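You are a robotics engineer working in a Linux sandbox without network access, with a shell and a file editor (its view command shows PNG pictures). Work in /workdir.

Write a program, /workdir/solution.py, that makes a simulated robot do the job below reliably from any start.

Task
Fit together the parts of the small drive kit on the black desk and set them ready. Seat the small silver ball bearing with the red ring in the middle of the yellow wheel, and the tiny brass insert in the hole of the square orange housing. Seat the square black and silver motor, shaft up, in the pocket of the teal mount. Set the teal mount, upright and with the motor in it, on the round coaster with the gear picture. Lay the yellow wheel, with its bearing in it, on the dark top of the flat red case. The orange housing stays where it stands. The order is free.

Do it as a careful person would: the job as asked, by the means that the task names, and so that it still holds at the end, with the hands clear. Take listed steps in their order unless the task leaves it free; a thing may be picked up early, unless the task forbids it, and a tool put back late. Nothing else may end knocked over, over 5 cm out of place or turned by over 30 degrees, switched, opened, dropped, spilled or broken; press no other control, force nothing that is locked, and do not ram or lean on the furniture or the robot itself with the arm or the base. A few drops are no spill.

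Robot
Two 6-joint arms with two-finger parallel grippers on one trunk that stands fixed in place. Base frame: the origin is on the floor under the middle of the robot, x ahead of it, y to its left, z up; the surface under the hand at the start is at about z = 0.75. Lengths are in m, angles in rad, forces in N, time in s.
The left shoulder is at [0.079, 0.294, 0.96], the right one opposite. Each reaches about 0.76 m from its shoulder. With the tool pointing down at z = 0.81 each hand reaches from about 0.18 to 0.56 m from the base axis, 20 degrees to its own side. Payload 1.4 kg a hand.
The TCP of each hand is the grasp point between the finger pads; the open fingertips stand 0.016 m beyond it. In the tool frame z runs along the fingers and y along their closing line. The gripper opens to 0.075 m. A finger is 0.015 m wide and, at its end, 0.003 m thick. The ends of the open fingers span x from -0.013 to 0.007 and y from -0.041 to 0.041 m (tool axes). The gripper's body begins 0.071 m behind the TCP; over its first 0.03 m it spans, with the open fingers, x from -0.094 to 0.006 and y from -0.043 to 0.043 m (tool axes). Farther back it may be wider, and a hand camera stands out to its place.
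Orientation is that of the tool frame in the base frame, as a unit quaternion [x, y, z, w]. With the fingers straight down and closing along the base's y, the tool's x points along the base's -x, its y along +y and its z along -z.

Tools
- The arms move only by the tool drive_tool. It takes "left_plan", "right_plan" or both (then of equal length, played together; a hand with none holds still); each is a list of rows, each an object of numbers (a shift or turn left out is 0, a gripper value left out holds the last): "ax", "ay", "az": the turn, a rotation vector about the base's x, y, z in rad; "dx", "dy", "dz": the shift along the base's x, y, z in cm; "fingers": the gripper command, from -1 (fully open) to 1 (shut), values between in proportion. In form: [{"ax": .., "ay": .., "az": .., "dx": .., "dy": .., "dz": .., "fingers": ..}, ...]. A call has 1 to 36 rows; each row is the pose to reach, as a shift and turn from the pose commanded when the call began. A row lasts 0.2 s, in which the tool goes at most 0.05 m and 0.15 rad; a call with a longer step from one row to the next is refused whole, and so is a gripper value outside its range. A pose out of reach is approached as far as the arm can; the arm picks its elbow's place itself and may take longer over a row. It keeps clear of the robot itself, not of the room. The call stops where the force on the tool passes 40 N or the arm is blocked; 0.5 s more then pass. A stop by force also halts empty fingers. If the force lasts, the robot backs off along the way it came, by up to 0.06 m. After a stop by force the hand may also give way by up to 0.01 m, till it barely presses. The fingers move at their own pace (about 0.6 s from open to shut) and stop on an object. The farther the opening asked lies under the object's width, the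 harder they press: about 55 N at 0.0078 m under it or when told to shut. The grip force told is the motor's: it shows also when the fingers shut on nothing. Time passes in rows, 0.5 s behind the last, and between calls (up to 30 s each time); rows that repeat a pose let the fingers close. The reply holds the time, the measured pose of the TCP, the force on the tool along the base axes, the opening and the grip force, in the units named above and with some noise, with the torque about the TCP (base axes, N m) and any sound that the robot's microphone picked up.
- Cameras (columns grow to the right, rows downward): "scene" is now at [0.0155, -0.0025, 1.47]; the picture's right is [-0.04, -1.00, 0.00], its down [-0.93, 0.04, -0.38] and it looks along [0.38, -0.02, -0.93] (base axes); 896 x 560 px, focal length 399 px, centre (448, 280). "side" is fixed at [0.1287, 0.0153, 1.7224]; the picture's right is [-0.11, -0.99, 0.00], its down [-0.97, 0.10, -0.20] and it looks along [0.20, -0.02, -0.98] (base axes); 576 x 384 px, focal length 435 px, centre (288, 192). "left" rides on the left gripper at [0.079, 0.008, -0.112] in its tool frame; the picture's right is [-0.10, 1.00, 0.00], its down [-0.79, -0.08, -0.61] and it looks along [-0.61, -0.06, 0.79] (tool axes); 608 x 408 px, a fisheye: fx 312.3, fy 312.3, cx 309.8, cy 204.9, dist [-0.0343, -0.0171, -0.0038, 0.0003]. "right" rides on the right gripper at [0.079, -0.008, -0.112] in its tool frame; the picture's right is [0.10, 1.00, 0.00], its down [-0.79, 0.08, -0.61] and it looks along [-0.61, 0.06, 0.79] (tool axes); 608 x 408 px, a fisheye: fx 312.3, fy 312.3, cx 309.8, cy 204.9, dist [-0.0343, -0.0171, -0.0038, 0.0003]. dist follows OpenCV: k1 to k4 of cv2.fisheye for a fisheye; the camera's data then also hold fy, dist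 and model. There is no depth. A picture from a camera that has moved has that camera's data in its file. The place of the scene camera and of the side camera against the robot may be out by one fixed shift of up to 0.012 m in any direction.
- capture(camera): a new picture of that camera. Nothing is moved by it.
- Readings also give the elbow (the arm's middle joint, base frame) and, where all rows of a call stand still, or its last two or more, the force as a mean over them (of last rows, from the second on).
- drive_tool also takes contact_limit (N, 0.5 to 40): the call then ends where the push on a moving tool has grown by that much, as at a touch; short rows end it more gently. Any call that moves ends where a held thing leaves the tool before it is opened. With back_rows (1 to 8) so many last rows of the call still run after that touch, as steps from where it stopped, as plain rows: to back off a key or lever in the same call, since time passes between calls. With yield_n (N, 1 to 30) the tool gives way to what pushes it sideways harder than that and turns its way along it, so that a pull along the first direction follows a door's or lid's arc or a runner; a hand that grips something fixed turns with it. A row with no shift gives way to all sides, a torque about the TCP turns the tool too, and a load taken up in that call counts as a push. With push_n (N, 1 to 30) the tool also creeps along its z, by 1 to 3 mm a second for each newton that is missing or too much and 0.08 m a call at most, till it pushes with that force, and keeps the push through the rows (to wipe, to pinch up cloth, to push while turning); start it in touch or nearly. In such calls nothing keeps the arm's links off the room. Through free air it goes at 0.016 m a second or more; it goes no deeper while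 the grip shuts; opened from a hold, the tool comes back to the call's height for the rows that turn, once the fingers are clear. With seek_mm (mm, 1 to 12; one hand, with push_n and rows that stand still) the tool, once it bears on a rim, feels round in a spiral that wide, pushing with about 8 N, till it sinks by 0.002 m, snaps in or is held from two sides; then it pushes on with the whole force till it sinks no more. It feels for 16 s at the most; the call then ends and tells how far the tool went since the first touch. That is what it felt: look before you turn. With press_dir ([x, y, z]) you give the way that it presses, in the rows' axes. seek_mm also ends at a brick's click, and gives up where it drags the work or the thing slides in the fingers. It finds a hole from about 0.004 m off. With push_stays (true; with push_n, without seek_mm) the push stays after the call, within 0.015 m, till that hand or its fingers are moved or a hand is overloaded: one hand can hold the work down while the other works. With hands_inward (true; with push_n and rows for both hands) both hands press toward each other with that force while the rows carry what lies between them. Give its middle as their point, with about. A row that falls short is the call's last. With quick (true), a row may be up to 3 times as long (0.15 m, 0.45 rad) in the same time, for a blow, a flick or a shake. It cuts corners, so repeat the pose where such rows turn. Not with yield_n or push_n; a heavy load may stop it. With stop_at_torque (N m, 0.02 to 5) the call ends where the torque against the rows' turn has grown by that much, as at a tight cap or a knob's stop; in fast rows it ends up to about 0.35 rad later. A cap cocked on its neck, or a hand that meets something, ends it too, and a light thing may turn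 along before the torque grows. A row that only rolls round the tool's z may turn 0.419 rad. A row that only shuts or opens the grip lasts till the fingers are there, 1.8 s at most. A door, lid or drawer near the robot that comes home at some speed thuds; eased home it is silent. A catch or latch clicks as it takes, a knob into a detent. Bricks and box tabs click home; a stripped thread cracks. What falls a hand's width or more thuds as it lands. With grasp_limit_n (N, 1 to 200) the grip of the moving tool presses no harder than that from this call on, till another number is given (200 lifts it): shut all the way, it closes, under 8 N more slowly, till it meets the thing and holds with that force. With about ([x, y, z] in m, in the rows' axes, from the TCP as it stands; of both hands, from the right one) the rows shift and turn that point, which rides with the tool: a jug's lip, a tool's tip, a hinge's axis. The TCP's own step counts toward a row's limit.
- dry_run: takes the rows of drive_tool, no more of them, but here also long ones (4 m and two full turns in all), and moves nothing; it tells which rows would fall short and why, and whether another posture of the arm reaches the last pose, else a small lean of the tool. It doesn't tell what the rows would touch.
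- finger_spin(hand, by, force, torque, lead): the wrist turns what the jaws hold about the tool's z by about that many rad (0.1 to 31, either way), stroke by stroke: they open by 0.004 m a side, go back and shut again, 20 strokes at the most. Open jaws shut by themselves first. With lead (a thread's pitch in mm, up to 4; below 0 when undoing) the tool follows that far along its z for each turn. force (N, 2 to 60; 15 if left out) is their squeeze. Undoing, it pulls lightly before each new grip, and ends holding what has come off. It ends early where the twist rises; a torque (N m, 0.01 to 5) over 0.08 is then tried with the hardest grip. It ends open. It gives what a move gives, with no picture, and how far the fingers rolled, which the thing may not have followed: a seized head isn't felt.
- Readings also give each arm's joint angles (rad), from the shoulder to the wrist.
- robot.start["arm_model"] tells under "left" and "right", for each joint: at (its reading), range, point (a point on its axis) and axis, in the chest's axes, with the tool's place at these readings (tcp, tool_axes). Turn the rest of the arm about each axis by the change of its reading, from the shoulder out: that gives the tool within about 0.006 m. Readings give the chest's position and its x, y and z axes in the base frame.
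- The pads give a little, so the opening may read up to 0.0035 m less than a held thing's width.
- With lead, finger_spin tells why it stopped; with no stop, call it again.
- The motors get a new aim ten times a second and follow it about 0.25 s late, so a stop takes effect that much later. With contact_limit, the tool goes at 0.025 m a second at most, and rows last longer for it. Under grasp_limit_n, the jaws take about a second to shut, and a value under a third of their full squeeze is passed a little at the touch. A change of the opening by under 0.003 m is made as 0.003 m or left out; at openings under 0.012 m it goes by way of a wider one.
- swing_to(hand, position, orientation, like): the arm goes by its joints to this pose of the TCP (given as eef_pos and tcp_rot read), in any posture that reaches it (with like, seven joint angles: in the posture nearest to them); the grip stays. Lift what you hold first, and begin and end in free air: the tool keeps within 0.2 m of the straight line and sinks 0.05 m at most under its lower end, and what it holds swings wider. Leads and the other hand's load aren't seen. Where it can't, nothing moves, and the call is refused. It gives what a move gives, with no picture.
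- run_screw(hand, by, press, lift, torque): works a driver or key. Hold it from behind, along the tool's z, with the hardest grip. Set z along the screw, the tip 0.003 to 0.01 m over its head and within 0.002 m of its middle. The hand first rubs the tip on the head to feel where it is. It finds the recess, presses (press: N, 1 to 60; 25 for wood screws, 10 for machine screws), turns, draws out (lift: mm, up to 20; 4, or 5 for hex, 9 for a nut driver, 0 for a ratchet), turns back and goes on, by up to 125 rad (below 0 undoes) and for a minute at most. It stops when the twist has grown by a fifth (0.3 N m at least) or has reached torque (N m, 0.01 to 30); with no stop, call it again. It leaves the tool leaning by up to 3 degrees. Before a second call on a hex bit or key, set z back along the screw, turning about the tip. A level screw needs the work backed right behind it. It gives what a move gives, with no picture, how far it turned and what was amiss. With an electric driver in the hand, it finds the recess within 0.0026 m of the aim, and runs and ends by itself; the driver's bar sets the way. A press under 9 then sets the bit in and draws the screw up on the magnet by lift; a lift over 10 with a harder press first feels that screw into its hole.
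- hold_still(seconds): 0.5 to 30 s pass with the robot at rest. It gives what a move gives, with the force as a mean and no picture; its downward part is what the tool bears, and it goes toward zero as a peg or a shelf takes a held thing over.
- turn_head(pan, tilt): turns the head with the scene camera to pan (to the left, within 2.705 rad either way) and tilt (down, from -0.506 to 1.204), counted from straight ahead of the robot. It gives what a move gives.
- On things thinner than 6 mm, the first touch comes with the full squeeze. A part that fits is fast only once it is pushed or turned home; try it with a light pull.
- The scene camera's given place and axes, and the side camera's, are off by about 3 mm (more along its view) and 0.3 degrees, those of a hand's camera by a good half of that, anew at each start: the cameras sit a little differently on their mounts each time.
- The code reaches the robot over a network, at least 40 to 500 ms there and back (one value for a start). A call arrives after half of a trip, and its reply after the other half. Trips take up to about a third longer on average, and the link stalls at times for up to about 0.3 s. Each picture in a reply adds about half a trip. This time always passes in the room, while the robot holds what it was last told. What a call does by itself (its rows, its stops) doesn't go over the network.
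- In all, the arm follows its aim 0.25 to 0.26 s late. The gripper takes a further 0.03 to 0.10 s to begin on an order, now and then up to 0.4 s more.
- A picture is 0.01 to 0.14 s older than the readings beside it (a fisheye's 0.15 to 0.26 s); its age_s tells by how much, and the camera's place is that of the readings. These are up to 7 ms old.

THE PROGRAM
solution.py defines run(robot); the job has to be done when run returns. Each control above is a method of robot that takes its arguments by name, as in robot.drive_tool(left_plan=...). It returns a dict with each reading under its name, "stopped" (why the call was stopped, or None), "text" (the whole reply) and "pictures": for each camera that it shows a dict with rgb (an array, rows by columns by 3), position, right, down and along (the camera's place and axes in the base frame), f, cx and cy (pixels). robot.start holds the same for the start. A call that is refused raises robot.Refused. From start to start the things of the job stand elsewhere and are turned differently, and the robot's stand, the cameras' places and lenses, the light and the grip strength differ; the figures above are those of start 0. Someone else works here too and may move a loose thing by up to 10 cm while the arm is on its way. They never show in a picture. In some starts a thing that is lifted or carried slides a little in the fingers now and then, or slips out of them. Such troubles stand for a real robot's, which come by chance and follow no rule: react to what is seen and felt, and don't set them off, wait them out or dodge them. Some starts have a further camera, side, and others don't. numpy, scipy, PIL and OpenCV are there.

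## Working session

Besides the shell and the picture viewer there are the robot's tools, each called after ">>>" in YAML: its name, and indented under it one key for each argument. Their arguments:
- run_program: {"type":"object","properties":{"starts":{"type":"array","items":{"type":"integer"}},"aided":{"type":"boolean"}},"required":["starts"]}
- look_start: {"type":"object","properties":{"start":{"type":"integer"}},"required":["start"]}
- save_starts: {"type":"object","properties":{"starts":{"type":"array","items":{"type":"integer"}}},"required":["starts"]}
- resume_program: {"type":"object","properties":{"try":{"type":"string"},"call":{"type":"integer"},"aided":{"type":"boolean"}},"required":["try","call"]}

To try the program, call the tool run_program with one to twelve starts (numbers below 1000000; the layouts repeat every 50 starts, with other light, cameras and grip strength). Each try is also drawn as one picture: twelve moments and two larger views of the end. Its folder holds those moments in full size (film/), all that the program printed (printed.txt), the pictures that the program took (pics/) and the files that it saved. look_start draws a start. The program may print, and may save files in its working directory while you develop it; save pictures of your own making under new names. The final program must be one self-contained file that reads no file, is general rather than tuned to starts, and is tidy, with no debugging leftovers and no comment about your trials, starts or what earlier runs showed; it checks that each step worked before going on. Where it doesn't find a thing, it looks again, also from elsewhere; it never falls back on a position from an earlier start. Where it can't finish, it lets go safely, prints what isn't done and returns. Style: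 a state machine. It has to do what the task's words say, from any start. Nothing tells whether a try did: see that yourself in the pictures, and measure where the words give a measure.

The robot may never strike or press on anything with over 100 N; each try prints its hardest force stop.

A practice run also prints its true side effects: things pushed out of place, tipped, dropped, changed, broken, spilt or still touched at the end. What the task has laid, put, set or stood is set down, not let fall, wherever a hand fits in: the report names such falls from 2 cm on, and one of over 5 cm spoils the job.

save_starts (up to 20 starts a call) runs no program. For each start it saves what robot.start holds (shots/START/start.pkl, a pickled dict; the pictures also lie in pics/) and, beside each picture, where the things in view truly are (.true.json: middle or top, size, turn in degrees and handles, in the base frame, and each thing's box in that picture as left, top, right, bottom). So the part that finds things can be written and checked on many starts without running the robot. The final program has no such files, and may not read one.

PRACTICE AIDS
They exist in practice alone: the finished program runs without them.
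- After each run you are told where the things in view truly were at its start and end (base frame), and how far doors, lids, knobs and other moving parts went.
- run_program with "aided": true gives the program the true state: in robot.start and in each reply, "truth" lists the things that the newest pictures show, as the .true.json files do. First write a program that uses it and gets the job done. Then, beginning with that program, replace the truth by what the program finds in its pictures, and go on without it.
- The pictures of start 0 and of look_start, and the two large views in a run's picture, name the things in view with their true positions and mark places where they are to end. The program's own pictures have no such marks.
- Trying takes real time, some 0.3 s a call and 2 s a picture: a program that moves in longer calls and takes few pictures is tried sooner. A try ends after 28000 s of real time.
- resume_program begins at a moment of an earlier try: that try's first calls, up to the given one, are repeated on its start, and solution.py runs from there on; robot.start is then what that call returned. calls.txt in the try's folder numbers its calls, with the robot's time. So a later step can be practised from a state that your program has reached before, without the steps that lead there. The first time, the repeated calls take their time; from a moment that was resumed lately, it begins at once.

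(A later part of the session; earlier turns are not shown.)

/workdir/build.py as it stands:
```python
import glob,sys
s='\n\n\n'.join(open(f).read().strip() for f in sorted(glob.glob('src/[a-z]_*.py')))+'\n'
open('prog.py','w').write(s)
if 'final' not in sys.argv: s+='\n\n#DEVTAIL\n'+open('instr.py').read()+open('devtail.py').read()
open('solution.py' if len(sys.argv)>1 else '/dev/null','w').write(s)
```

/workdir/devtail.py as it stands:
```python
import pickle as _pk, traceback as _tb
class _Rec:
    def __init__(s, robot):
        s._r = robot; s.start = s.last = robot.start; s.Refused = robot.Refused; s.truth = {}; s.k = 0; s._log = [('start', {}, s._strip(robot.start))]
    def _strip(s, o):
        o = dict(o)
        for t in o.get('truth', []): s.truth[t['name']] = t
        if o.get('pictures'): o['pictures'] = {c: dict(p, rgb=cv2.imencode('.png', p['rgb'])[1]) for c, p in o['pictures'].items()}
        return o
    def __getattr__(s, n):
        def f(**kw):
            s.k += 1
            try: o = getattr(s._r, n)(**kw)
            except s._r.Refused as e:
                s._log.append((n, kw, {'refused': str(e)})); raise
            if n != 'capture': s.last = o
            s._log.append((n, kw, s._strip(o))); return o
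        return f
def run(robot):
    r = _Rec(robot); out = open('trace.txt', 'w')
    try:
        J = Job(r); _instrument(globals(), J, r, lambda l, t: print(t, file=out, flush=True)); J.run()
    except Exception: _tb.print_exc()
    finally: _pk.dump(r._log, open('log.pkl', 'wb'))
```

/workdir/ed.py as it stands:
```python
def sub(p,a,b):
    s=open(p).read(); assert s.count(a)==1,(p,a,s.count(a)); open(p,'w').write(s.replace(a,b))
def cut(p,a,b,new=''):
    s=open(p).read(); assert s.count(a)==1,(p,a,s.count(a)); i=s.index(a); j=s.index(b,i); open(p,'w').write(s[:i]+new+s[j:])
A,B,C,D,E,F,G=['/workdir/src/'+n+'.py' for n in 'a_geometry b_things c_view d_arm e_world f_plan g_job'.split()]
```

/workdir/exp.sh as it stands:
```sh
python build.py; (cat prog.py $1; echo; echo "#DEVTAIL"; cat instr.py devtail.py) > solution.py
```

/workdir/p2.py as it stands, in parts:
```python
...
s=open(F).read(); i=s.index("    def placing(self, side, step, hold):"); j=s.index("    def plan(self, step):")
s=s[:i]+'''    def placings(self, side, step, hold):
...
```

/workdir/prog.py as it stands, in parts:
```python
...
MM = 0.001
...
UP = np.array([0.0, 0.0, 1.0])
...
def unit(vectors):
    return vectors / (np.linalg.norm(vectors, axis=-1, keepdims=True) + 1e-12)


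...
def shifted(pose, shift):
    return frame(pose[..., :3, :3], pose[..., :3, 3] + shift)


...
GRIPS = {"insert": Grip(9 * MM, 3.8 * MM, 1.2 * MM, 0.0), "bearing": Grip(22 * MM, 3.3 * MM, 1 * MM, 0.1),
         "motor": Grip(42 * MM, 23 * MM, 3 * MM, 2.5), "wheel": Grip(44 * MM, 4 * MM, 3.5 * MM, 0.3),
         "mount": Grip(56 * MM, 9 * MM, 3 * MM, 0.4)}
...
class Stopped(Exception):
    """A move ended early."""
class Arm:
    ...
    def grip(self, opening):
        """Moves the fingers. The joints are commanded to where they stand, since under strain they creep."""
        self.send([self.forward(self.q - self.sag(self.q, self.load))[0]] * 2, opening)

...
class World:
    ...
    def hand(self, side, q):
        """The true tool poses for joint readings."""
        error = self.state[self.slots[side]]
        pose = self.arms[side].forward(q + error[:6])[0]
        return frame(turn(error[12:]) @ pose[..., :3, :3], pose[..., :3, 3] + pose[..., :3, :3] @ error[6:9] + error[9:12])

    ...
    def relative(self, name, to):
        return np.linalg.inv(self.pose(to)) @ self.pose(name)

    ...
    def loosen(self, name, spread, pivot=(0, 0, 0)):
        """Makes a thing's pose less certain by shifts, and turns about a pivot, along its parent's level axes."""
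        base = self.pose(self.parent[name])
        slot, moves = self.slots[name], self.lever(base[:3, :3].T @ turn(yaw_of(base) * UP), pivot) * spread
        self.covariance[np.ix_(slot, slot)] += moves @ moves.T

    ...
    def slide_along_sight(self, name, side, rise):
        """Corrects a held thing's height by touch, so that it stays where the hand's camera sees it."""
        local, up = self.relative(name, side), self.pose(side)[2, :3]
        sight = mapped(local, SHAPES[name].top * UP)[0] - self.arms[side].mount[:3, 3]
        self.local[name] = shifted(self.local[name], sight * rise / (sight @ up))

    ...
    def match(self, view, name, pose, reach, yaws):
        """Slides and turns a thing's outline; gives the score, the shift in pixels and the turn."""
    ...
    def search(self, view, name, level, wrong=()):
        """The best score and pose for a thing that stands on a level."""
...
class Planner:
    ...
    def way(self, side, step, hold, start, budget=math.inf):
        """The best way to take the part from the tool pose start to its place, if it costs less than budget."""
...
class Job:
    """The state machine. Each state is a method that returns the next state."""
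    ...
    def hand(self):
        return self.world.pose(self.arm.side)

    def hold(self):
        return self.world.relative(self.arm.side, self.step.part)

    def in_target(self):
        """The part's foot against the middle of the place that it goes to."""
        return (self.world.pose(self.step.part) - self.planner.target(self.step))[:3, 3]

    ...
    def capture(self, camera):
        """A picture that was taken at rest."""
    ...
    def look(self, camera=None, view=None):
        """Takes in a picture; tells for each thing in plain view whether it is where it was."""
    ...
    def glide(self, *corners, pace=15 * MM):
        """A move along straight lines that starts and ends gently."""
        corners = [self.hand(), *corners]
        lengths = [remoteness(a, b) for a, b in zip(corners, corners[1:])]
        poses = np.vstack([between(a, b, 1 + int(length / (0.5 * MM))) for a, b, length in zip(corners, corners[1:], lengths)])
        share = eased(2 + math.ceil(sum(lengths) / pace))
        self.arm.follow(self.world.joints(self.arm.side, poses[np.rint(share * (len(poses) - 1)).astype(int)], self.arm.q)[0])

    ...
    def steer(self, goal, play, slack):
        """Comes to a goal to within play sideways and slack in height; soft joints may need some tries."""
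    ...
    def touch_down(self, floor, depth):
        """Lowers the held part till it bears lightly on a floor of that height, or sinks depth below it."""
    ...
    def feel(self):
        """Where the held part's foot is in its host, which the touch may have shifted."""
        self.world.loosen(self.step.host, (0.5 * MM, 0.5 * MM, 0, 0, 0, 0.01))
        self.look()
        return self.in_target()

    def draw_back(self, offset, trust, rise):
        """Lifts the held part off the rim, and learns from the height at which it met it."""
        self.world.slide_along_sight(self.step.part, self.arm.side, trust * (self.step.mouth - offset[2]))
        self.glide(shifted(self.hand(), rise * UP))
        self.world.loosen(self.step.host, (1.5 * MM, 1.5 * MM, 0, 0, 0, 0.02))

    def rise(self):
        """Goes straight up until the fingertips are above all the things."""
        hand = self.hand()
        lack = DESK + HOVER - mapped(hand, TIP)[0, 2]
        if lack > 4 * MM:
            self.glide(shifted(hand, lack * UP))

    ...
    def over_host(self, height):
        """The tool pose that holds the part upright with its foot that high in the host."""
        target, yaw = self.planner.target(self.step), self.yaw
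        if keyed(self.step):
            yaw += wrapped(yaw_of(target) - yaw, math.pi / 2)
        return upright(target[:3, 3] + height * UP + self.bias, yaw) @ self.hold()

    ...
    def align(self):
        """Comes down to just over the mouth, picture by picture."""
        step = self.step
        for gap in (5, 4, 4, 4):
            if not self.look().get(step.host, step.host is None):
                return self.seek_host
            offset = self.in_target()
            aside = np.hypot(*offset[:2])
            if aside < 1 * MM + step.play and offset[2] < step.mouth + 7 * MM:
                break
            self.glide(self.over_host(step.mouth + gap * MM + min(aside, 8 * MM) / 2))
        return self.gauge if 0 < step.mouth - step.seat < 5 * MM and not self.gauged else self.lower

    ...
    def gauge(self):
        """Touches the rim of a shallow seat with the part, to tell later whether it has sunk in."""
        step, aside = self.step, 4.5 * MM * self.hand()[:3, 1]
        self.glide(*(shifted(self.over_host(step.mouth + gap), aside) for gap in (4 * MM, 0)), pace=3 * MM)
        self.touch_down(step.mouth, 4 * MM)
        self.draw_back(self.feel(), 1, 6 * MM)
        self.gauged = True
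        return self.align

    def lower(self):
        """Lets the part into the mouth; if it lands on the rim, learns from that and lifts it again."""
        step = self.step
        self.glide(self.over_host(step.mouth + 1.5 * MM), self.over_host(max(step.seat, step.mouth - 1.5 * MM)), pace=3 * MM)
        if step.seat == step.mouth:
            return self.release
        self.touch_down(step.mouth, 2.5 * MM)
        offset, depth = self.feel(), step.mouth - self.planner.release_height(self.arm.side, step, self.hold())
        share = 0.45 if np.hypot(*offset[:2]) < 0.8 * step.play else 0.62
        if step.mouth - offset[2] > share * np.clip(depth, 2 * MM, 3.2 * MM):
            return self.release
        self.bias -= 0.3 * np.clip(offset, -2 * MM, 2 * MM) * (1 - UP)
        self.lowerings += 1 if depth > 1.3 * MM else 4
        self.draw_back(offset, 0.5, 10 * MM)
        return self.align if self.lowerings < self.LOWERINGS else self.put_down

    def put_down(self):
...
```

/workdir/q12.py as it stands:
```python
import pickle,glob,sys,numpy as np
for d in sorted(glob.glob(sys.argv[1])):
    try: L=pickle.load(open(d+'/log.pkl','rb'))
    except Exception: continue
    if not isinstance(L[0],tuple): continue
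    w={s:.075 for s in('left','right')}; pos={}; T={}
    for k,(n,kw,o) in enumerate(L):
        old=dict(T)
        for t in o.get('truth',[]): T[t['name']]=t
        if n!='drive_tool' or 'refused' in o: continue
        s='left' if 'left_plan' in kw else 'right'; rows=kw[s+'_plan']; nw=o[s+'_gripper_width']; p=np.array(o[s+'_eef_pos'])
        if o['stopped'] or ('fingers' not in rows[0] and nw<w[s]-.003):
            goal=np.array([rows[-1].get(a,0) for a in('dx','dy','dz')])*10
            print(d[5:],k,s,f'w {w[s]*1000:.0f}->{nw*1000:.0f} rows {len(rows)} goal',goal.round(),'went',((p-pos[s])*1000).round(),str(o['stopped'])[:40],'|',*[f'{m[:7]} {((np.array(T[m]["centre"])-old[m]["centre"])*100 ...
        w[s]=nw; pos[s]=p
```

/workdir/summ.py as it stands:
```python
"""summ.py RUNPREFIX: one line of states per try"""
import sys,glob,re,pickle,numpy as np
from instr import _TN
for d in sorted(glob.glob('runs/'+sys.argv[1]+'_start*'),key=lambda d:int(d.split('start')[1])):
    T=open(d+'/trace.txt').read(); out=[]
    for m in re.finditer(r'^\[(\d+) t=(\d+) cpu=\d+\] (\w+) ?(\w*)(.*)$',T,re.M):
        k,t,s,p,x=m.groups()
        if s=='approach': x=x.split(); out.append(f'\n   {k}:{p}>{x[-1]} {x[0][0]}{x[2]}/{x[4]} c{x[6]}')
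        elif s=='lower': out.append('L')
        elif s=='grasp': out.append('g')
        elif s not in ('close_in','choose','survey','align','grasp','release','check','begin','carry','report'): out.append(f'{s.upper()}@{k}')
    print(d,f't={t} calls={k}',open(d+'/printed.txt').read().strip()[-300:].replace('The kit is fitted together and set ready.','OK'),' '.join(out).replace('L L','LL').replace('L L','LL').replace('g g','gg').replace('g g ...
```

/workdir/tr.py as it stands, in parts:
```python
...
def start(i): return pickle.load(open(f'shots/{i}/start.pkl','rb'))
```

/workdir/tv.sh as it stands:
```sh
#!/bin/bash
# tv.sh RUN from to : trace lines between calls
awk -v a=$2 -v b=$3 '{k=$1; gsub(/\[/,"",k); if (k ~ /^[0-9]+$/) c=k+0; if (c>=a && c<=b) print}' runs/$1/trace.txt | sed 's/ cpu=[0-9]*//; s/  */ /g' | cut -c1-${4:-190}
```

>>> run_program:
  starts: [50,58,80,84,63,66]
  aided: true

```text
start 50: the program ran to its end; ended at 291 s after 218 calls; force stops 0; side effects: none; picture: runs/027_start50/film.png
truly, at the start (base frame, m): ball bearing middle [0.307, 0.181, 0.753], turned -134.0 degrees; idler wheel middle [0.394, 0.058, 0.758], turned -68.0 degrees; threaded insert middle [0.384, -0.027, 0.754], turned 162.0 degrees; sensor housing middle [0.429, 0.165, 0.762], turned -29.0 degrees; stepper motor middle [0.264, -0.134, 0.78], turned -129.0 degrees; motor mount middle [0.402, -0.131, 0.762], turned -97.0 degrees; coaster middle [0.5, -0.02, 0.754], turned 0.0 degrees; memory card case middle [0.54, 0.12, 0.76], turned 102.0 degrees; mouse mat middle [0.432, 0.42, 0.751], turned -48.0 degrees; computer mouse middle [0.47, 0.46, 0.771], turned -40.0 degrees; marker pen middle [0.678, 0.077, 0.845], turned 0.0 degrees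; marker pen middle [0.678, 0.043, 0.835], turned 0.0 degrees; moon lamp middle [0.685, -0.135, 0.893], turned -60.0 degrees; marker pen middle [0.712, 0.077, 0.85], turned 0.0 degrees; upright monitor power button middle [0.72, 0.208, 0.809], slid to -0.0 (shut 0.0, open 0.002); pen cup middle [0.695, 0.06, 0.802], turned 0.0 degrees
truly, at the end (base frame, m): ball bearing middle [0.543, 0.118, 0.786], turned 138.0 degrees; idler wheel middle [0.542, 0.119, 0.778], turned -142.0 degrees; threaded insert middle [0.43, 0.164, 0.774], turned -138.0 degrees; sensor housing middle [0.429, 0.165, 0.762], turned -29.0 degrees; stepper motor middle [0.502, -0.019, 0.793], turned 120.0 degrees; motor mount middle [0.5, -0.019, 0.77], turned -150.0 degrees; coaster middle [0.5, -0.02, 0.754], turned 0.0 degrees; memory card case middle [0.54, 0.12, 0.76], turned 102.0 degrees; mouse mat middle [0.432, 0.42, 0.751], turned -48.0 degrees; computer mouse middle [0.47, 0.46, 0.771], turned -40.0 degrees; small printer print head middle [0.51, -0.505, 0.778], slid to 0.0 (shut -0.135, open 0.005); keyboard enter key middle [0.242, 0.708, 0.772], slid to -0.0 (shut 0.0, open 0.002); small printer arm middle [0.531, -0.51, 0.777], slid to -0.0003 (shut -0.112, open 0.08); keyboard escape key middle [0.268, 0.738, 0.772], slid to -0.0 (shut 0.0, open 0.002); wide monitor power button middle [0.597, 0.571, 0.924], slid to -0.0 (shut 0.0, open 0.002); round sign middle [0.45, -0.435, 0.626], turned -90.0 degrees
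truly, parts that move: upright monitor power button slides from 0 (shut) to 2 (open) mm: -0 at the start, -0 to -0 on the way, -0 at the end; keyboard enter key slides from 0 (shut) to 2 (open) mm: -0 at the start, -0 to -0 on the way, -0 at the end; wide monitor power button slides from 0 (shut) to 2 (open) mm: -0 at the start, -0 to -0 on the way, -0 at the end; small printer print head slides from -135 (shut) to 5 (open) mm: 0 at the start, 0 to 0 on the way, 0 at the end; small printer arm slides from -112 (shut) to 80 (open) mm: -0.3 at the start, -0.3 to -0.3 on the way, -0.3 at the end; keyboard escape key slides from 0 (shut) to 2 (open) mm: -0 at the start, -0 to -0 on the way, -0 at the end; moon lamp power button slides from 0 (shut) to 2 (open) mm: -0 at the start, -0 to -0 on the way, -0 at the end; small printer bed slides from -10 (shut) to 120 (open) mm: -0 at the start, -0 to -0 on the way, -0 at the end
The kit is fitted together and set ready.

start 58: the program ran to its end; ended at 280 s after 204 calls; force stops 0; side effects: none; picture: runs/027_start58/film.png
truly, at the start (base frame, m): ball bearing middle [0.385, 0.139, 0.753], turned 179.0 degrees; idler wheel middle [0.352, 0.219, 0.758], turned -87.0 degrees; threaded insert middle [0.376, 0.172, 0.754], turned -120.0 degrees; sensor housing middle [0.322, 0.095, 0.762], turned 54.0 degrees; stepper motor middle [0.36, -0.148, 0.78], turned -73.0 degrees; motor mount middle [0.375, -0.001, 0.762], turned -148.0 degrees; coaster middle [0.5, 0.03, 0.754], turned 0.0 degrees; memory card case middle [0.539, 0.171, 0.76], turned -172.0 degrees; mouse mat middle [0.432, 0.47, 0.751], turned -48.0 degrees; computer mouse middle [0.47, 0.51, 0.771], turned -40.0 degrees;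 marker pen middle [0.678, 0.127, 0.845], turned 0.0 degrees; marker pen middle [0.678, 0.093, 0.835], turned 0.0 degrees; marker pen middle [0.712, 0.127, 0.85], turned 0.0 degrees; moon lamp middle [0.685, -0.085, 0.893], turned -60.0 degrees; pen cup middle [0.695, 0.11, 0.802], turned 0.0 degrees; upright monitor power button middle [0.72, 0.258, 0.809], slid to -0.0 (shut 0.0, open 0.002)
truly, at the end (base frame, m): ball bearing middle [0.541, 0.172, 0.786], turned 91.0 degrees; idler wheel middle [0.541, 0.171, 0.778], turned 171.0 degrees; threaded insert middle [0.322, 0.095, 0.774], turned -106.0 degrees; sensor housing middle [0.323, 0.096, 0.762], turned 60.0 degrees; stepper motor middle [0.503, 0.028, 0.793], turned 134.0 degrees; motor mount middle [0.502, 0.028, 0.77], turned 45.0 degrees; coaster middle [0.5, 0.03, 0.754], turned 0.0 degrees; memory card case middle [0.539, 0.171, 0.76], turned -172.0 degrees; mouse mat middle [0.432, 0.47, 0.751], turned -48.0 degrees; computer mouse middle [0.47, 0.51, 0.771], turned -40.0 degrees; small printer print head middle [0.51, -0.455, 0.778], slid to 0.0 (shut -0.135, open 0.005); small printer arm middle [0.531, -0.46, 0.777], slid to -0.0003 (shut -0.112, open 0.08); keyboard enter key middle [0.242, 0.758, 0.772], slid to -0.0 (shut 0.0, open 0.002); wide monitor power button middle [0.597, 0.621, 0.924], slid to -0.0 (shut 0.0, open 0.002); round sign middle [0.45, -0.385, 0.626], turned -90.0 degrees; small printer bed middle [0.454, -0.385, 0.619], slid to -0.0 (shut -0.01, open 0.12)
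truly, parts that move: upright monitor power button slides from 0 (shut) to 2 (open) mm: -0 at the start, -0 to -0 on the way, -0 at the end; wide monitor power button slides from 0 (shut) to 2 (open) mm: -0 at the start, -0 to -0 on the way, -0 at the end; small printer print head slides from -135 (shut) to 5 (open) mm: 0 at the start, 0 to 0 on the way, 0 at the end; small printer arm slides from -112 (shut) to 80 (open) mm: -0.3 at the start, -0.3 to -0.3 on the way, -0.3 at the end; small printer start button slides from 0 (shut) to 2 (open) mm: -0 at the start, -0 to -0 on the way, -0 at the end; small printer bed slides from -10 (shut) to 120 (open) mm: -0 at the start, -0 to -0 on the way, -0 at the end; keyboard enter key slides from 0 (shut) to 2 (open) mm: -0 at the start, -0 to -0 on the way, -0 at the end; moon lamp power button slides from 0 (shut) to 2 (open) mm: -0 at the start, -0 to -0 on the way, -0 at the end
The kit is fitted together and set ready.

start 80: the program ran to its end; ended at 260 s after 202 calls; force stops 0; side effects: none; picture: runs/027_start80/film.png
truly, at the start (base frame, m): ball bearing middle [0.406, 0.131, 0.753], turned -146.0 degrees; idler wheel middle [0.279, 0.108, 0.758], turned 12.0 degrees; threaded insert middle [0.384, 0.018, 0.754], turned -154.0 degrees; sensor housing middle [0.294, 0.032, 0.762], turned -62.0 degrees; stepper motor middle [0.37, -0.265, 0.78], turned 92.0 degrees; motor mount middle [0.313, -0.15, 0.762], turned -148.0 degrees; coaster middle [0.446, -0.111, 0.754], turned -160.0 degrees; memory card case middle [0.544, 0.064, 0.76], turned 106.0 degrees; mouse mat middle [0.432, 0.37, 0.751], turned -48.0 degrees; computer mouse middle [0.47, 0.41, 0.771], turned -40.0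 degrees; keyboard enter key middle [0.242, 0.658, 0.772], slid to -0.0 (shut 0.0, open 0.002); keyboard escape key middle [0.268, 0.688, 0.772], slid to -0.0 (shut 0.0, open 0.002); wide monitor power button middle [0.597, 0.521, 0.924], slid to -0.0 (shut 0.0, open 0.002); keyboard middle [0.172, 0.71, 0.762], turned -41.0 degrees; moon lamp middle [0.685, -0.185, 0.893], turned -60.0 degrees; keyboard space key middle [0.1, 0.719, 0.772], slid to -0.0 (shut 0.0, open 0.002)
truly, at the end (base frame, m): ball bearing middle [0.545, 0.063, 0.786], turned -146.0 degrees; idler wheel middle [0.545, 0.064, 0.778], turned 27.0 degrees; threaded insert middle [0.296, 0.035, 0.774], turned -176.0 degrees; sensor housing middle [0.297, 0.034, 0.762], turned -62.0 degrees; stepper motor middle [0.448, -0.111, 0.793], turned 120.0 degrees; motor mount middle [0.448, -0.111, 0.77], turned -150.0 degrees; coaster middle [0.446, -0.111, 0.754], turned -160.0 degrees; memory card case middle [0.544, 0.064, 0.76], turned 106.0 degrees; mouse mat middle [0.432, 0.37, 0.751], turned -48.0 degrees; computer mouse middle [0.47, 0.41, 0.771], turned -40.0 degrees; keyboard enter key middle [0.242, 0.658, 0.772], slid to -0.0 (shut 0.0, open 0.002); keyboard escape key middle [0.268, 0.688, 0.772], slid to -0.0 (shut 0.0, open 0.002); small printer print head middle [0.51, -0.555, 0.778], slid to 0.0 (shut -0.135, open 0.005); wide monitor power button middle [0.597, 0.521, 0.924], slid to -0.0 (shut 0.0, open 0.002); keyboard middle [0.172, 0.71, 0.762], turned -41.0 degrees; small printer arm middle [0.531, -0.56, 0.777], slid to -0.0003 (shut -0.112, open 0.08)
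truly, parts that move: keyboard enter key slides from 0 (shut) to 2 (open) mm: -0 at the start, -0 to -0 on the way, -0 at the end; keyboard escape key slides from 0 (shut) to 2 (open) mm: -0 at the start, -0 to -0 on the way, -0 at the end; wide monitor power button slides from 0 (shut) to 2 (open) mm: -0 at the start, -0 to -0 on the way, -0 at the end; keyboard space key slides from 0 (shut) to 2 (open) mm: -0 at the start, -0 to -0 on the way, -0 at the end; small printer print head slides from -135 (shut) to 5 (open) mm: 0 at the start, 0 to 0 on the way, 0 at the end; small printer arm slides from -112 (shut) to 80 (open) mm: -0.3 at the start, -0.3 to -0.3 on the way, -0.3 at the end; upright monitor power button slides from 0 (shut) to 2 (open) mm: -0 at the start, -0 to -0 on the way, -0 at the end; moon lamp power button slides from 0 (shut) to 2 (open) mm: -0 at the start, -0 to -0 on the way, -0 at the end
The kit is fitted together and set ready.

start 84: the program ran to its end; ended at 391 s after 226 calls; force stops 0; side effects: none; picture: runs/027_start84/film.png
truly, at the start (base frame, m): ball bearing middle [0.363, 0.071, 0.753], turned 107.0 degrees; idler wheel middle [0.272, 0.123, 0.758], turned -37.0 degrees; sensor housing middle [0.315, 0.002, 0.762], turned -86.0 degrees; stepper motor middle [0.289, -0.261, 0.78], turned 174.0 degrees; motor mount middle [0.283, -0.153, 0.762], turned 68.0 degrees; coaster middle [0.425, -0.143, 0.754], turned -5.0 degrees; memory card case middle [0.546, 0.053, 0.76], turned -6.0 degrees; moon lamp middle [0.685, -0.185, 0.893], turned -60.0 degrees; moon lamp power button middle [0.638, -0.212, 0.806], slid to -0.0 (shut 0.0, open 0.002); mouse mat middle [0.432, 0.37, 0.751], turned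 -48.0 degrees; marker pen middle [0.678, -0.007, 0.835], turned 0.0 degrees; marker pen middle [0.678, 0.027, 0.845], turned 0.0 degrees
truly, at the end (base frame, m): ball bearing middle [0.549, 0.052, 0.786], turned 155.0 degrees; idler wheel middle [0.549, 0.052, 0.778], turned 25.0 degrees; threaded insert middle [0.316, 0.002, 0.774], turned -115.0 degrees; sensor housing middle [0.314, 0.002, 0.762], turned -86.0 degrees; stepper motor middle [0.426, -0.144, 0.793], turned -166.0 degrees; motor mount middle [0.426, -0.143, 0.77], turned 14.0 degrees; coaster middle [0.425, -0.143, 0.754], turned -5.0 degrees; memory card case middle [0.546, 0.053, 0.76], turned -6.0 degrees; mouse mat middle [0.432, 0.37, 0.751], turned -48.0 degrees; computer mouse middle [0.47, 0.41, 0.771], turned -40.0 degrees; keyboard enter key middle [0.242, 0.658, 0.772], slid to -0.0 (shut 0.0, open 0.002); keyboard escape key middle [0.268, 0.688, 0.772], slid to -0.0 (shut 0.0, open 0.002); small printer print head middle [0.51, -0.555, 0.778], slid to 0.0 (shut -0.135, open 0.005); wide monitor power button middle [0.597, 0.521, 0.924], slid to -0.0 (shut 0.0, open 0.002); keyboard middle [0.172, 0.71, 0.762], turned -41.0 degrees; small printer arm middle [0.531, -0.56, 0.777], slid to -0.0003 (shut -0.112, open 0.08)
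truly, parts that move: moon lamp power button slides from 0 (shut) to 2 (open) mm: -0 at the start, -0 to -0 on the way, -0 at the end; keyboard enter key slides from 0 (shut) to 2 (open) mm: -0 at the start, -0 to -0 on the way, -0 at the end; keyboard escape key slides from 0 (shut) to 2 (open) mm: -0 at the start, -0 to -0 on the way, -0 at the end; wide monitor power button slides from 0 (shut) to 2 (open) mm: -0 at the start, -0 to -0 on the way, -0 at the end; small printer print head slides from -135 (shut) to 5 (open) mm: 0 at the start, 0 to 0 on the way, 0 at the end; small printer arm slides from -112 (shut) to 80 (open) mm: -0.3 at the start, -0.3 to -0.3 on the way, -0.3 at the end; small printer bed slides from -10 (shut) to 120 (open) mm: -0 at the start, -0 to -0 on the way, -0 at the end; upright monitor power button slides from 0 (shut) to 2 (open) mm: -0 at the start, -0 to -0 on the way, -0 at the end
The kit is fitted together and set ready.

start 63: the program ran to its end; ended at 440 s after 239 calls; force stops 0; side effects: none; picture: runs/027_start63/film.png
truly, at the start (base frame, m): ball bearing middle [0.325, 0.197, 0.753], turned 15.0 degrees; idler wheel middle [0.37, 0.127, 0.758], turned 138.0 degrees; threaded insert middle [0.451, 0.17, 0.754], turned 180.0 degrees; sensor housing middle [0.275, 0.125, 0.762], turned -27.0 degrees; stepper motor middle [0.272, -0.175, 0.78], turned 122.0 degrees; motor mount middle [0.274, 0.009, 0.762], turned 115.0 degrees; coaster middle [0.433, 0.011, 0.754], turned 58.0 degrees; memory card case middle [0.537, 0.193, 0.76], turned 172.0 degrees; mouse mat middle [0.432, 0.47, 0.751], turned -48.0 degrees; computer mouse middle [0.47, 0.51, 0.771], turned -40.0 degrees; marker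 pen middle [0.678, 0.127, 0.845], turned 0.0 degrees; moon lamp middle [0.685, -0.085, 0.893], turned -60.0 degrees; marker pen middle [0.678, 0.093, 0.835], turned 0.0 degrees; marker pen middle [0.712, 0.127, 0.85], turned 0.0 degrees; marker pen middle [0.712, 0.093, 0.84], turned 0.0 degrees; pen cup middle [0.695, 0.11, 0.802], turned 0.0 degrees
truly, at the end (base frame, m): ball bearing middle [0.539, 0.194, 0.786], turned 135.0 degrees; idler wheel middle [0.538, 0.194, 0.778], turned -102.0 degrees; threaded insert middle [0.275, 0.125, 0.774], turned 147.0 degrees; sensor housing middle [0.275, 0.125, 0.762], turned -27.0 degrees; stepper motor middle [0.435, 0.013, 0.793], turned 165.0 degrees; motor mount middle [0.434, 0.012, 0.77], turned 75.0 degrees; coaster middle [0.433, 0.011, 0.754], turned 58.0 degrees; memory card case middle [0.537, 0.193, 0.76], turned 172.0 degrees; mouse mat middle [0.432, 0.47, 0.751], turned -48.0 degrees; computer mouse middle [0.47, 0.51, 0.771], turned -40.0 degrees; small printer print head middle [0.51, -0.455, 0.778], slid to 0.0 (shut -0.135, open 0.005); small printer arm middle [0.531, -0.46, 0.777], slid to -0.0003 (shut -0.112, open 0.08); round sign middle [0.45, -0.385, 0.626], turned -90.0 degrees; wide monitor power button middle [0.597, 0.621, 0.924], slid to -0.0 (shut 0.0, open 0.002); small printer bed middle [0.454, -0.385, 0.619], slid to -0.0 (shut -0.01, open 0.12); small printer start button middle [0.41, -0.498, 0.604], slid to -0.0 (shut 0.0, open 0.002)
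truly, parts that move: keyboard enter key slides from 0 (shut) to 2 (open) mm: -0 at the start, -0 to -0 on the way, -0 at the end; wide monitor power button slides from 0 (shut) to 2 (open) mm: -0 at the start, -0 to -0 on the way, -0 at the end; keyboard escape key slides from 0 (shut) to 2 (open) mm: -0 at the start, -0 to -0 on the way, -0 at the end; small printer print head slides from -135 (shut) to 5 (open) mm: 0 at the start, 0 to 0 on the way, 0 at the end; small printer arm slides from -112 (shut) to 80 (open) mm: -0.3 at the start, -0.3 to -0.3 on the way, -0.3 at the end; small printer bed slides from -10 (shut) to 120 (open) mm: -0 at the start, -0 to -0 on the way, -0 at the end; moon lamp power button slides from 0 (shut) to 2 (open) mm: -0 at the start, -0 to -0 on the way, -0 at the end; upright monitor power button slides from 0 (shut) to 2 (open) mm: -0 at the start, -0 to -0 on the way, -0 at the end
The kit is fitted together and set ready.

start 66: the program ran to its end; ended at 328 s after 206 calls; force stops 0; side effects: none; picture: runs/027_start66/film.png
truly, at the start (base frame, m): ball bearing middle [0.376, 0.058, 0.753], turned -18.0 degrees; idler wheel middle [0.317, 0.154, 0.758], turned -176.0 degrees; threaded insert middle [0.387, 0.185, 0.754], turned -8.0 degrees; sensor housing middle [0.299, 0.058, 0.762], turned -114.0 degrees; stepper motor middle [0.26, -0.186, 0.78], turned 118.0 degrees; motor mount middle [0.353, -0.043, 0.762], turned 52.0 degrees; coaster middle [0.5, -0.02, 0.754], turned 0.0 degrees; memory card case middle [0.544, 0.143, 0.76], turned -154.0 degrees; moon lamp power button middle [0.638, -0.162, 0.806], slid to -0.0 (shut 0.0, open 0.002); moon lamp middle [0.685, -0.135, 0.893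], turned -60.0 degrees; mouse mat middle [0.432, 0.42, 0.751], turned -48.0 degrees; marker pen middle [0.678, 0.043, 0.835], turned 0.0 degrees; marker pen middle [0.678, 0.077, 0.845], turned 0.0 degrees; computer mouse middle [0.47, 0.46, 0.771], turned -40.0 degrees; marker pen middle [0.712, 0.043, 0.84], turned 0.0 degrees; pen cup middle [0.695, 0.06, 0.802], turned 0.0 degrees
truly, at the end (base frame, m): ball bearing middle [0.545, 0.144, 0.786], turned 118.0 degrees; idler wheel middle [0.545, 0.143, 0.778], turned -40.0 degrees; threaded insert middle [0.3, 0.06, 0.774], turned -41.0 degrees; sensor housing middle [0.301, 0.06, 0.762], turned -114.0 degrees; stepper motor middle [0.5, -0.018, 0.793], turned -150.0 degrees; motor mount middle [0.501, -0.019, 0.77], turned 30.0 degrees; coaster middle [0.5, -0.02, 0.754], turned 0.0 degrees; memory card case middle [0.544, 0.143, 0.76], turned -154.0 degrees; mouse mat middle [0.432, 0.42, 0.751], turned -48.0 degrees; computer mouse middle [0.47, 0.46, 0.771], turned -40.0 degrees; small printer print head middle [0.51, -0.505, 0.778], slid to 0.0 (shut -0.135, open 0.005); keyboard enter key middle [0.242, 0.708, 0.772], slid to -0.0 (shut 0.0, open 0.002); small printer arm middle [0.531, -0.51, 0.777], slid to -0.0003 (shut -0.112, open 0.08); keyboard escape key middle [0.268, 0.738, 0.772], slid to -0.0 (shut 0.0, open 0.002); wide monitor power button middle [0.597, 0.571, 0.924], slid to -0.0 (shut 0.0, open 0.002); round sign middle [0.45, -0.435, 0.626], turned -90.0 degrees
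truly, parts that move: moon lamp power button slides from 0 (shut) to 2 (open) mm: -0 at the start, -0 to -0 on the way, -0 at the end; keyboard enter key slides from 0 (shut) to 2 (open) mm: -0 at the start, -0 to -0 on the way, -0 at the end; keyboard escape key slides from 0 (shut) to 2 (open) mm: -0 at the start, -0 to -0 on the way, -0 at the end; wide monitor power button slides from 0 (shut) to 2 (open) mm: -0 at the start, -0 to -0 on the way, -0 at the end; small printer print head slides from -135 (shut) to 5 (open) mm: 0 at the start, 0 to 0 on the way, 0 at the end; small printer arm slides from -112 (shut) to 80 (open) mm: -0.3 at the start, -0.3 to -0.3 on the way, -0.3 at the end; upright monitor power button slides from 0 (shut) to 2 (open) mm: -0 at the start, -0 to -0 on the way, -0 at the end; small printer bed slides from -10 (shut) to 120 (open) mm: -0 at the start, -0 to -0 on the way, -0 at the end
The kit is fitted together and set ready.
```

```bash
cd /workdir; python summ.py 027 | tr -d '\n' | sed 's/runs/\nruns/g; s/  */ /g; s/>[a-z]* / /g; s/ c[0-9.]* / /g'; echo; python q14.py 'runs/027_*'; python q12.py 'runs/027_*'; cat > q15.py <<'EOF'
import glob,re,sys,numpy as np
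for f in sorted(glob.glob(sys.argv[1]+'/trace.txt')):
    out=[];st=None
    for l in open(f):
        m=re.match(r'\[(\d+) .*\] (\w+) (\w*)',l)
        if m: st,part=m[2],m[3]; continue
        if st in('gauge','lower') and 'TRUE' in l and part in('insert','bearing'):
            e=np.array(re.search(r'p-h \[(.*?)\]',l)[1].split(),float); t=np.array(re.search(r'TRUE \[(.*?)\]',l)[1].split(),float); mouth={'insert':23.5,'bearing':16}[part]
            out.append(f'{part[0]}{st[0].upper()} {e[0]:.1f},{e[1]:.1f},{mouth-e[2]:.1f}({mouth-t[2]:.1f})')
    print(f[5:-10],' | '.join(out))
EOF
python q15.py 'runs/027_*'; ./tv.sh 027_start58 22 44 150
```

```text
runs/027_start50 t=291 calls=218 OK 4:insert l0/-75 g GAUGE@26 L 49:bearing l0/-30 g GAUGE@73 L 96:motor r0/51 g LL 144:wheel l0/-45 g L 181:mount r15/83 g L
runs/027_start58 t=280 calls=204 OK 4:insert l0/-60 g GAUGE@25 L 49:bearing l0/-30 g GAUGE@71 L 94:motor r0/16 g L 134:wheel l0/0 g L 165:mount l0/32 g L
runs/027_start63 t=439 calls=239 OK 4:insert l0/15 SEEK@9 16:insert l0/-15 g GAUGE@35 L 59:bearing l0/-30 gg GAUGE@84 L 105:motor r0/32 g RECOVER@123 SEEK@123 129:motor l0/247 g L 170:wheel l0/-45 g L 203:mount l0/295 g L
runs/027_start66 t=328 calls=206 OK 4:insert l0/-15 g GAUGE@23 LL 54:bearing l0/-30 g GAUGE@73 L 96:motor r0/299 g L 136:wheel l0/-45 g L 169:mount r15/52 g L
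runs/027_start80 t=260 calls=202 OK 4:insert l0/-30 g GAUGE@25 L 49:bearing l0/-30 g GAUGE@68 L 91:motor r0/2 g L 133:wheel l20/-45 g L 165:mount r0/32 g L
runs/027_start84 t=390 calls=226 OK 4:insert r0/-30 gg GAUGE@35 LL 70:bearing l0/-30 g GAUGE@99 L 120:motor r0/354 g L 158:wheel l25/-90 g L 190:mount r0/69 g L
insert 8 first landings 6 released at once 4.0 sink err q [-2.9 -2.2 -0.2  0.   0.2  0.3  0.3]
  rim landings: est sink [-2.9  0.2]
  in: est sink low [1.8 2.9 3.2 3.3]
bearing 6 first landings 6 released at once 6.0 sink err q [-0.3 -0.3 -0.   0.2  0.3  0.5  0.6]
  rim landings: est sink []
  in: est sink low [2.2 2.4 2.7 2.7 2.8 3.1]
motor 7 first landings 6 released at once 5.0 sink err q [-1.7 -1.4 -0.5  0.   0.5  0.6  0.7]
  rim landings: est sink [0.7]
  in: est sink low [2.6 3.4 3.5 3.5 5.3]
027_start63 123 right w 42->0 rows 4 goal [-1. 25.  1.] went [ 1. 27.  6.] stopped in row 4 (right hand): the held  | motor m [0. 0. 0.] stepper [  2.  22. -37.] coaster [0. 0. 0.]
027_start50 iG 1.0,4.9,-0.3(0.0) | iL 0.6,-0.5,2.9(3.0) | bG 1.3,4.1,0.6(0.5) | bL 1.0,-0.4,2.2(2.5)
027_start58 iG 2.0,2.1,0.4(0.0) | iL 0.1,-0.5,3.2(3.0) | bG 0.2,3.7,-0.1(0.5) | bL -0.9,-0.7,2.7(2.5)
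027_start63 iG -0.3,4.6,0.9(0.0) | iL 0.1,-0.8,3.3(3.0) | bG 0.9,2.1,0.0(0.5) | bL 0.2,0.5,2.4(2.5)
027_start66 iG 0.6,3.2,1.2(0.0) | iL 1.9,-0.6,0.2(0.0) | iL -0.4,-0.3,3.3(3.0) | bG -0.5,4.1,0.2(0.5) | bL 0.5,-0.3,2.7(2.5)
027_start80 iG 1.4,2.9,1.9(0.0) | iL -1.1,0.0,1.8(2.0) | bG 1.0,3.1,0.0(0.5) | bL 0.6,0.4,3.1(2.5)
027_start84 iG 1.0,1.1,3.3(3.0) | iL 0.2,0.7,-2.9(0.0) | iL 0.3,-0.4,1.6(3.0) | bG 0.1,2.7,0.3(0.5) | bL -0.4,-0.2,2.8(2.5)
 22 follow n16 err [-0.7 0.4 0.4] went [-50.9 -76.2 2.0] F[-0.6 1.1 0.4] w 7.6
[22 t=33] align insert
 23 left whe hou cas bea ins | p-h [-0.2 2.3 38.1] lean [0.1 0.0] in [1.9 0.0 19.8] w 7.6 TRUE [0.7 2.1 37.5]
 24 follow n3 err [0.7 0.4 0.8] went [-0.8 -1.4 -7.6] F[-0.3 0.6 1.5] w 7.6
 25 left whe hou cas bea ins | p-h [0.5 0.7 30.1] lean [0.3 0.0] in [1.9 0.0 19.8] w 7.6 TRUE [0.7 0.7 30.5]
[25 t=35] gauge insert
 26 follow n6 err [0.7 -1.9 1.9] went [3.0 1.1 -4.7] F[-0.2 -0.4 0.7] w 7.6
 27 nudge [-0.0 -0.0 -4.4] went [0.3 0.3 -2.7] F[0.2 -2.3 3.8] w 7.6
 28 nudge [-0.0 -0.0 -2.5] went [-0.1 -0.1 -0.1] F[-0.6 -0.4 5.0] w 7.6
 29 nudge [-0.0 -0.0 -2.5] went [0.0 0.1 -0.1] F[1.8 -3.1 6.9] w 7.6
 30 left whe hou cas bea ins | p-h [2.0 2.1 23.1] lean [-0.2 -0.3] in [1.8 0.1 19.8] w 7.6 TRUE [2.1 2.1 23.5]
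 31 follow n3 err [-0.9 1.1 -2.7] went [-0.9 1.1 3.3] F[0.2 -0.4 -2.3] w 7.6
[31 t=43] align insert
 32 left whe hou cas bea ins | p-h [-0.1 3.3 26.5] lean [0.3 -0.4] in [2.1 0.2 19.4] w 7.6 TRUE [0.7 2.1 25.5]
 33 follow n3 err [-0.2 1.0 -0.8] went [-2.4 -1.4 3.0] F[3.2 -1.9 -0.8] w 7.6
 34 left whe hou cas bea ins | p-h [-1.1 2.4 29.1] lean [0.4 -0.1] in [2.2 0.2 19.4] w 7.6 TRUE [0.0 1.4 28.5]
 35 follow n3 err [0.8 -0.2 0.1] went [-0.1 -2.6 -0.2] F[2.8 -1.0 -2.1] w 7.6
 36 left whe hou cas bea ins | p-h [0.3 0.7 28.7] lean [0.1 -0.0] in [2.2 0.2 19.4] w 7.6 TRUE [1.4 0.0 28.5]
[36 t=46] lower insert
 37 follow n5 err [-0.1 0.2 0.6] went [-0.8 -0.1 -6.1] F[-0.5 1.2 1.7] w 7.6
 38 nudge [-0.0 -0.0 -2.5] went [-0.2 0.4 -2.7] F[-0.5 1.2 2.4] w 7.6
 39 left whe hou cas bea ins | p-h [0.1 -0.5 20.3] lean [-0.0 -0.0] in [2.1 0.2 19.4] w 7.6 TRUE [0.7 -0.7 20.5]
[39 t=50] release insert
 40 nudge [-0.0 -0.0 -2.7] went [0.1 -0.1 -0.1] F[-0.5 0.9 3.4] w 7.6
 41 nudge [-0.0 -0.0 -2.6] went [0.0 -0.1 -0.1] F[-0.9 1.0 5.5] w 7.6
 42 grip [21.0] went [0.4 0.7 0.2] F[4.0 -3.3 -0.8] w 20.6
 43 follow n5 err [-1.0 -0.1 0.0] went [-1.0 -0.1 20.0] F[0.0 -0.6 -3.0] w 20.6
[43 t=56] check insert
 44 left whe hou ins cas bea | p-h [0.1 -1.1 19.6] lean [1.7 -1.1] tip-p [0.0 -1.9 23.6] TRUE [0.0 -1.4 19.5]
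```

```bash
cd /workdir; export OMP_NUM_THREADS=1 OPENBLAS_NUM_THREADS=1; cat > e14.py <<'EOF'
from ed import *
cut(G,'''        step, aside = self.step, 4.5 * MM''','''    def lower(self):''','''        step = self.step
        self.steer(shifted(self.over_host(step.mouth + 3 * MM), 6 * MM * self.hand()[:3, 1]), 1.5 * MM, 2 * MM)
        self.touch_down(step.mouth, 4 * MM)
        offset = self.feel()
        self.gauged = 3 * MM < np.hypot(*offset[:2]) < 10 * MM
        return self.draw_back(offset, float(self.gauged))

''')
cut(G,'''    def draw_back(''','''    def rise(self)''','''    def draw_back(self, offset, trust):
        """Lifts the held part off the rim, and learns from the height at which it met it; gives the next state."""
        self.world.slide_along_sight(self.step.part, self.arm.side, trust * (self.step.mouth - offset[2]))
        self.glide(shifted(self.hand(), 10 * MM * UP))
        self.world.loosen(self.step.host, (1.5 * MM, 1.5 * MM, 0, 0, 0, 0.02))
        self.lowerings += 1
        return self.align if self.lowerings < self.LOWERINGS else self.put_down

''')
sub(G,'''        self.lowerings += 1 if depth > 1.3 * MM else 4
        self.draw_back(offset, 0.5, 10 * MM)
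        return self.align if self.lowerings < self.LOWERINGS else self.put_down
''','''        self.lowerings += 3 * (depth < 1.3 * MM)
        return self.draw_back(offset, 0.5)
''')
EOF
PYTHONPATH=. python e14.py; cp -r src src_028; cat > x9.py <<'EOF'
STEPS=tuple(s for s in STEPS if s.part in('motor',))
_carry=Job.carry
def carry(J):
    if not hasattr(J,'_D'):
        rng=np.random.default_rng(int(abs(J.robot.start['right_eef_pos'][0])*1e5)); J._D=list(rng.permutation([56,47,39,31,23,15,7]))
    if not J._D or J.step.host is None: return _carry(J)
    J.look(); way=J.planner.way(J.arm.side,J.step,J.hold(),J.hand())
    if not way: return _carry(J)
    d=J._D.pop(0)*MM; J.yaw=way.yaw
    J.steer(way.corners[0],6*MM,4*MM)
    if not hasattr(J,'_dir'): J._dir=unit(J.in_target()*(1-UP))
    J.glide(shifted(way.corners[-1],J._dir*d)); J.look()
    at=J.world.relative('motor','mount')[:3,3]
    J.arm.load=0; J.arm.grip(GRIPS['motor'].width+4*MM); J.robot.hold_still(seconds=1); J.robot.capture(camera=J.arm.side)
    T=J.robot.truth; a,b=T['stepper motor'],T['motor mount']
    print('drop',J.robot.k,(at*1000).round(),'->',((np.array(a['centre'])-[*b['centre'][:2],.75])*1000).round(),a['size'],a.get('tilt',''),'mount z',b['centre'][2])
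    raise Stopped('the held thing left the tool')
Job.carry=carry
EOF
sh exp.sh x9.py
```

```text
(no output)
```

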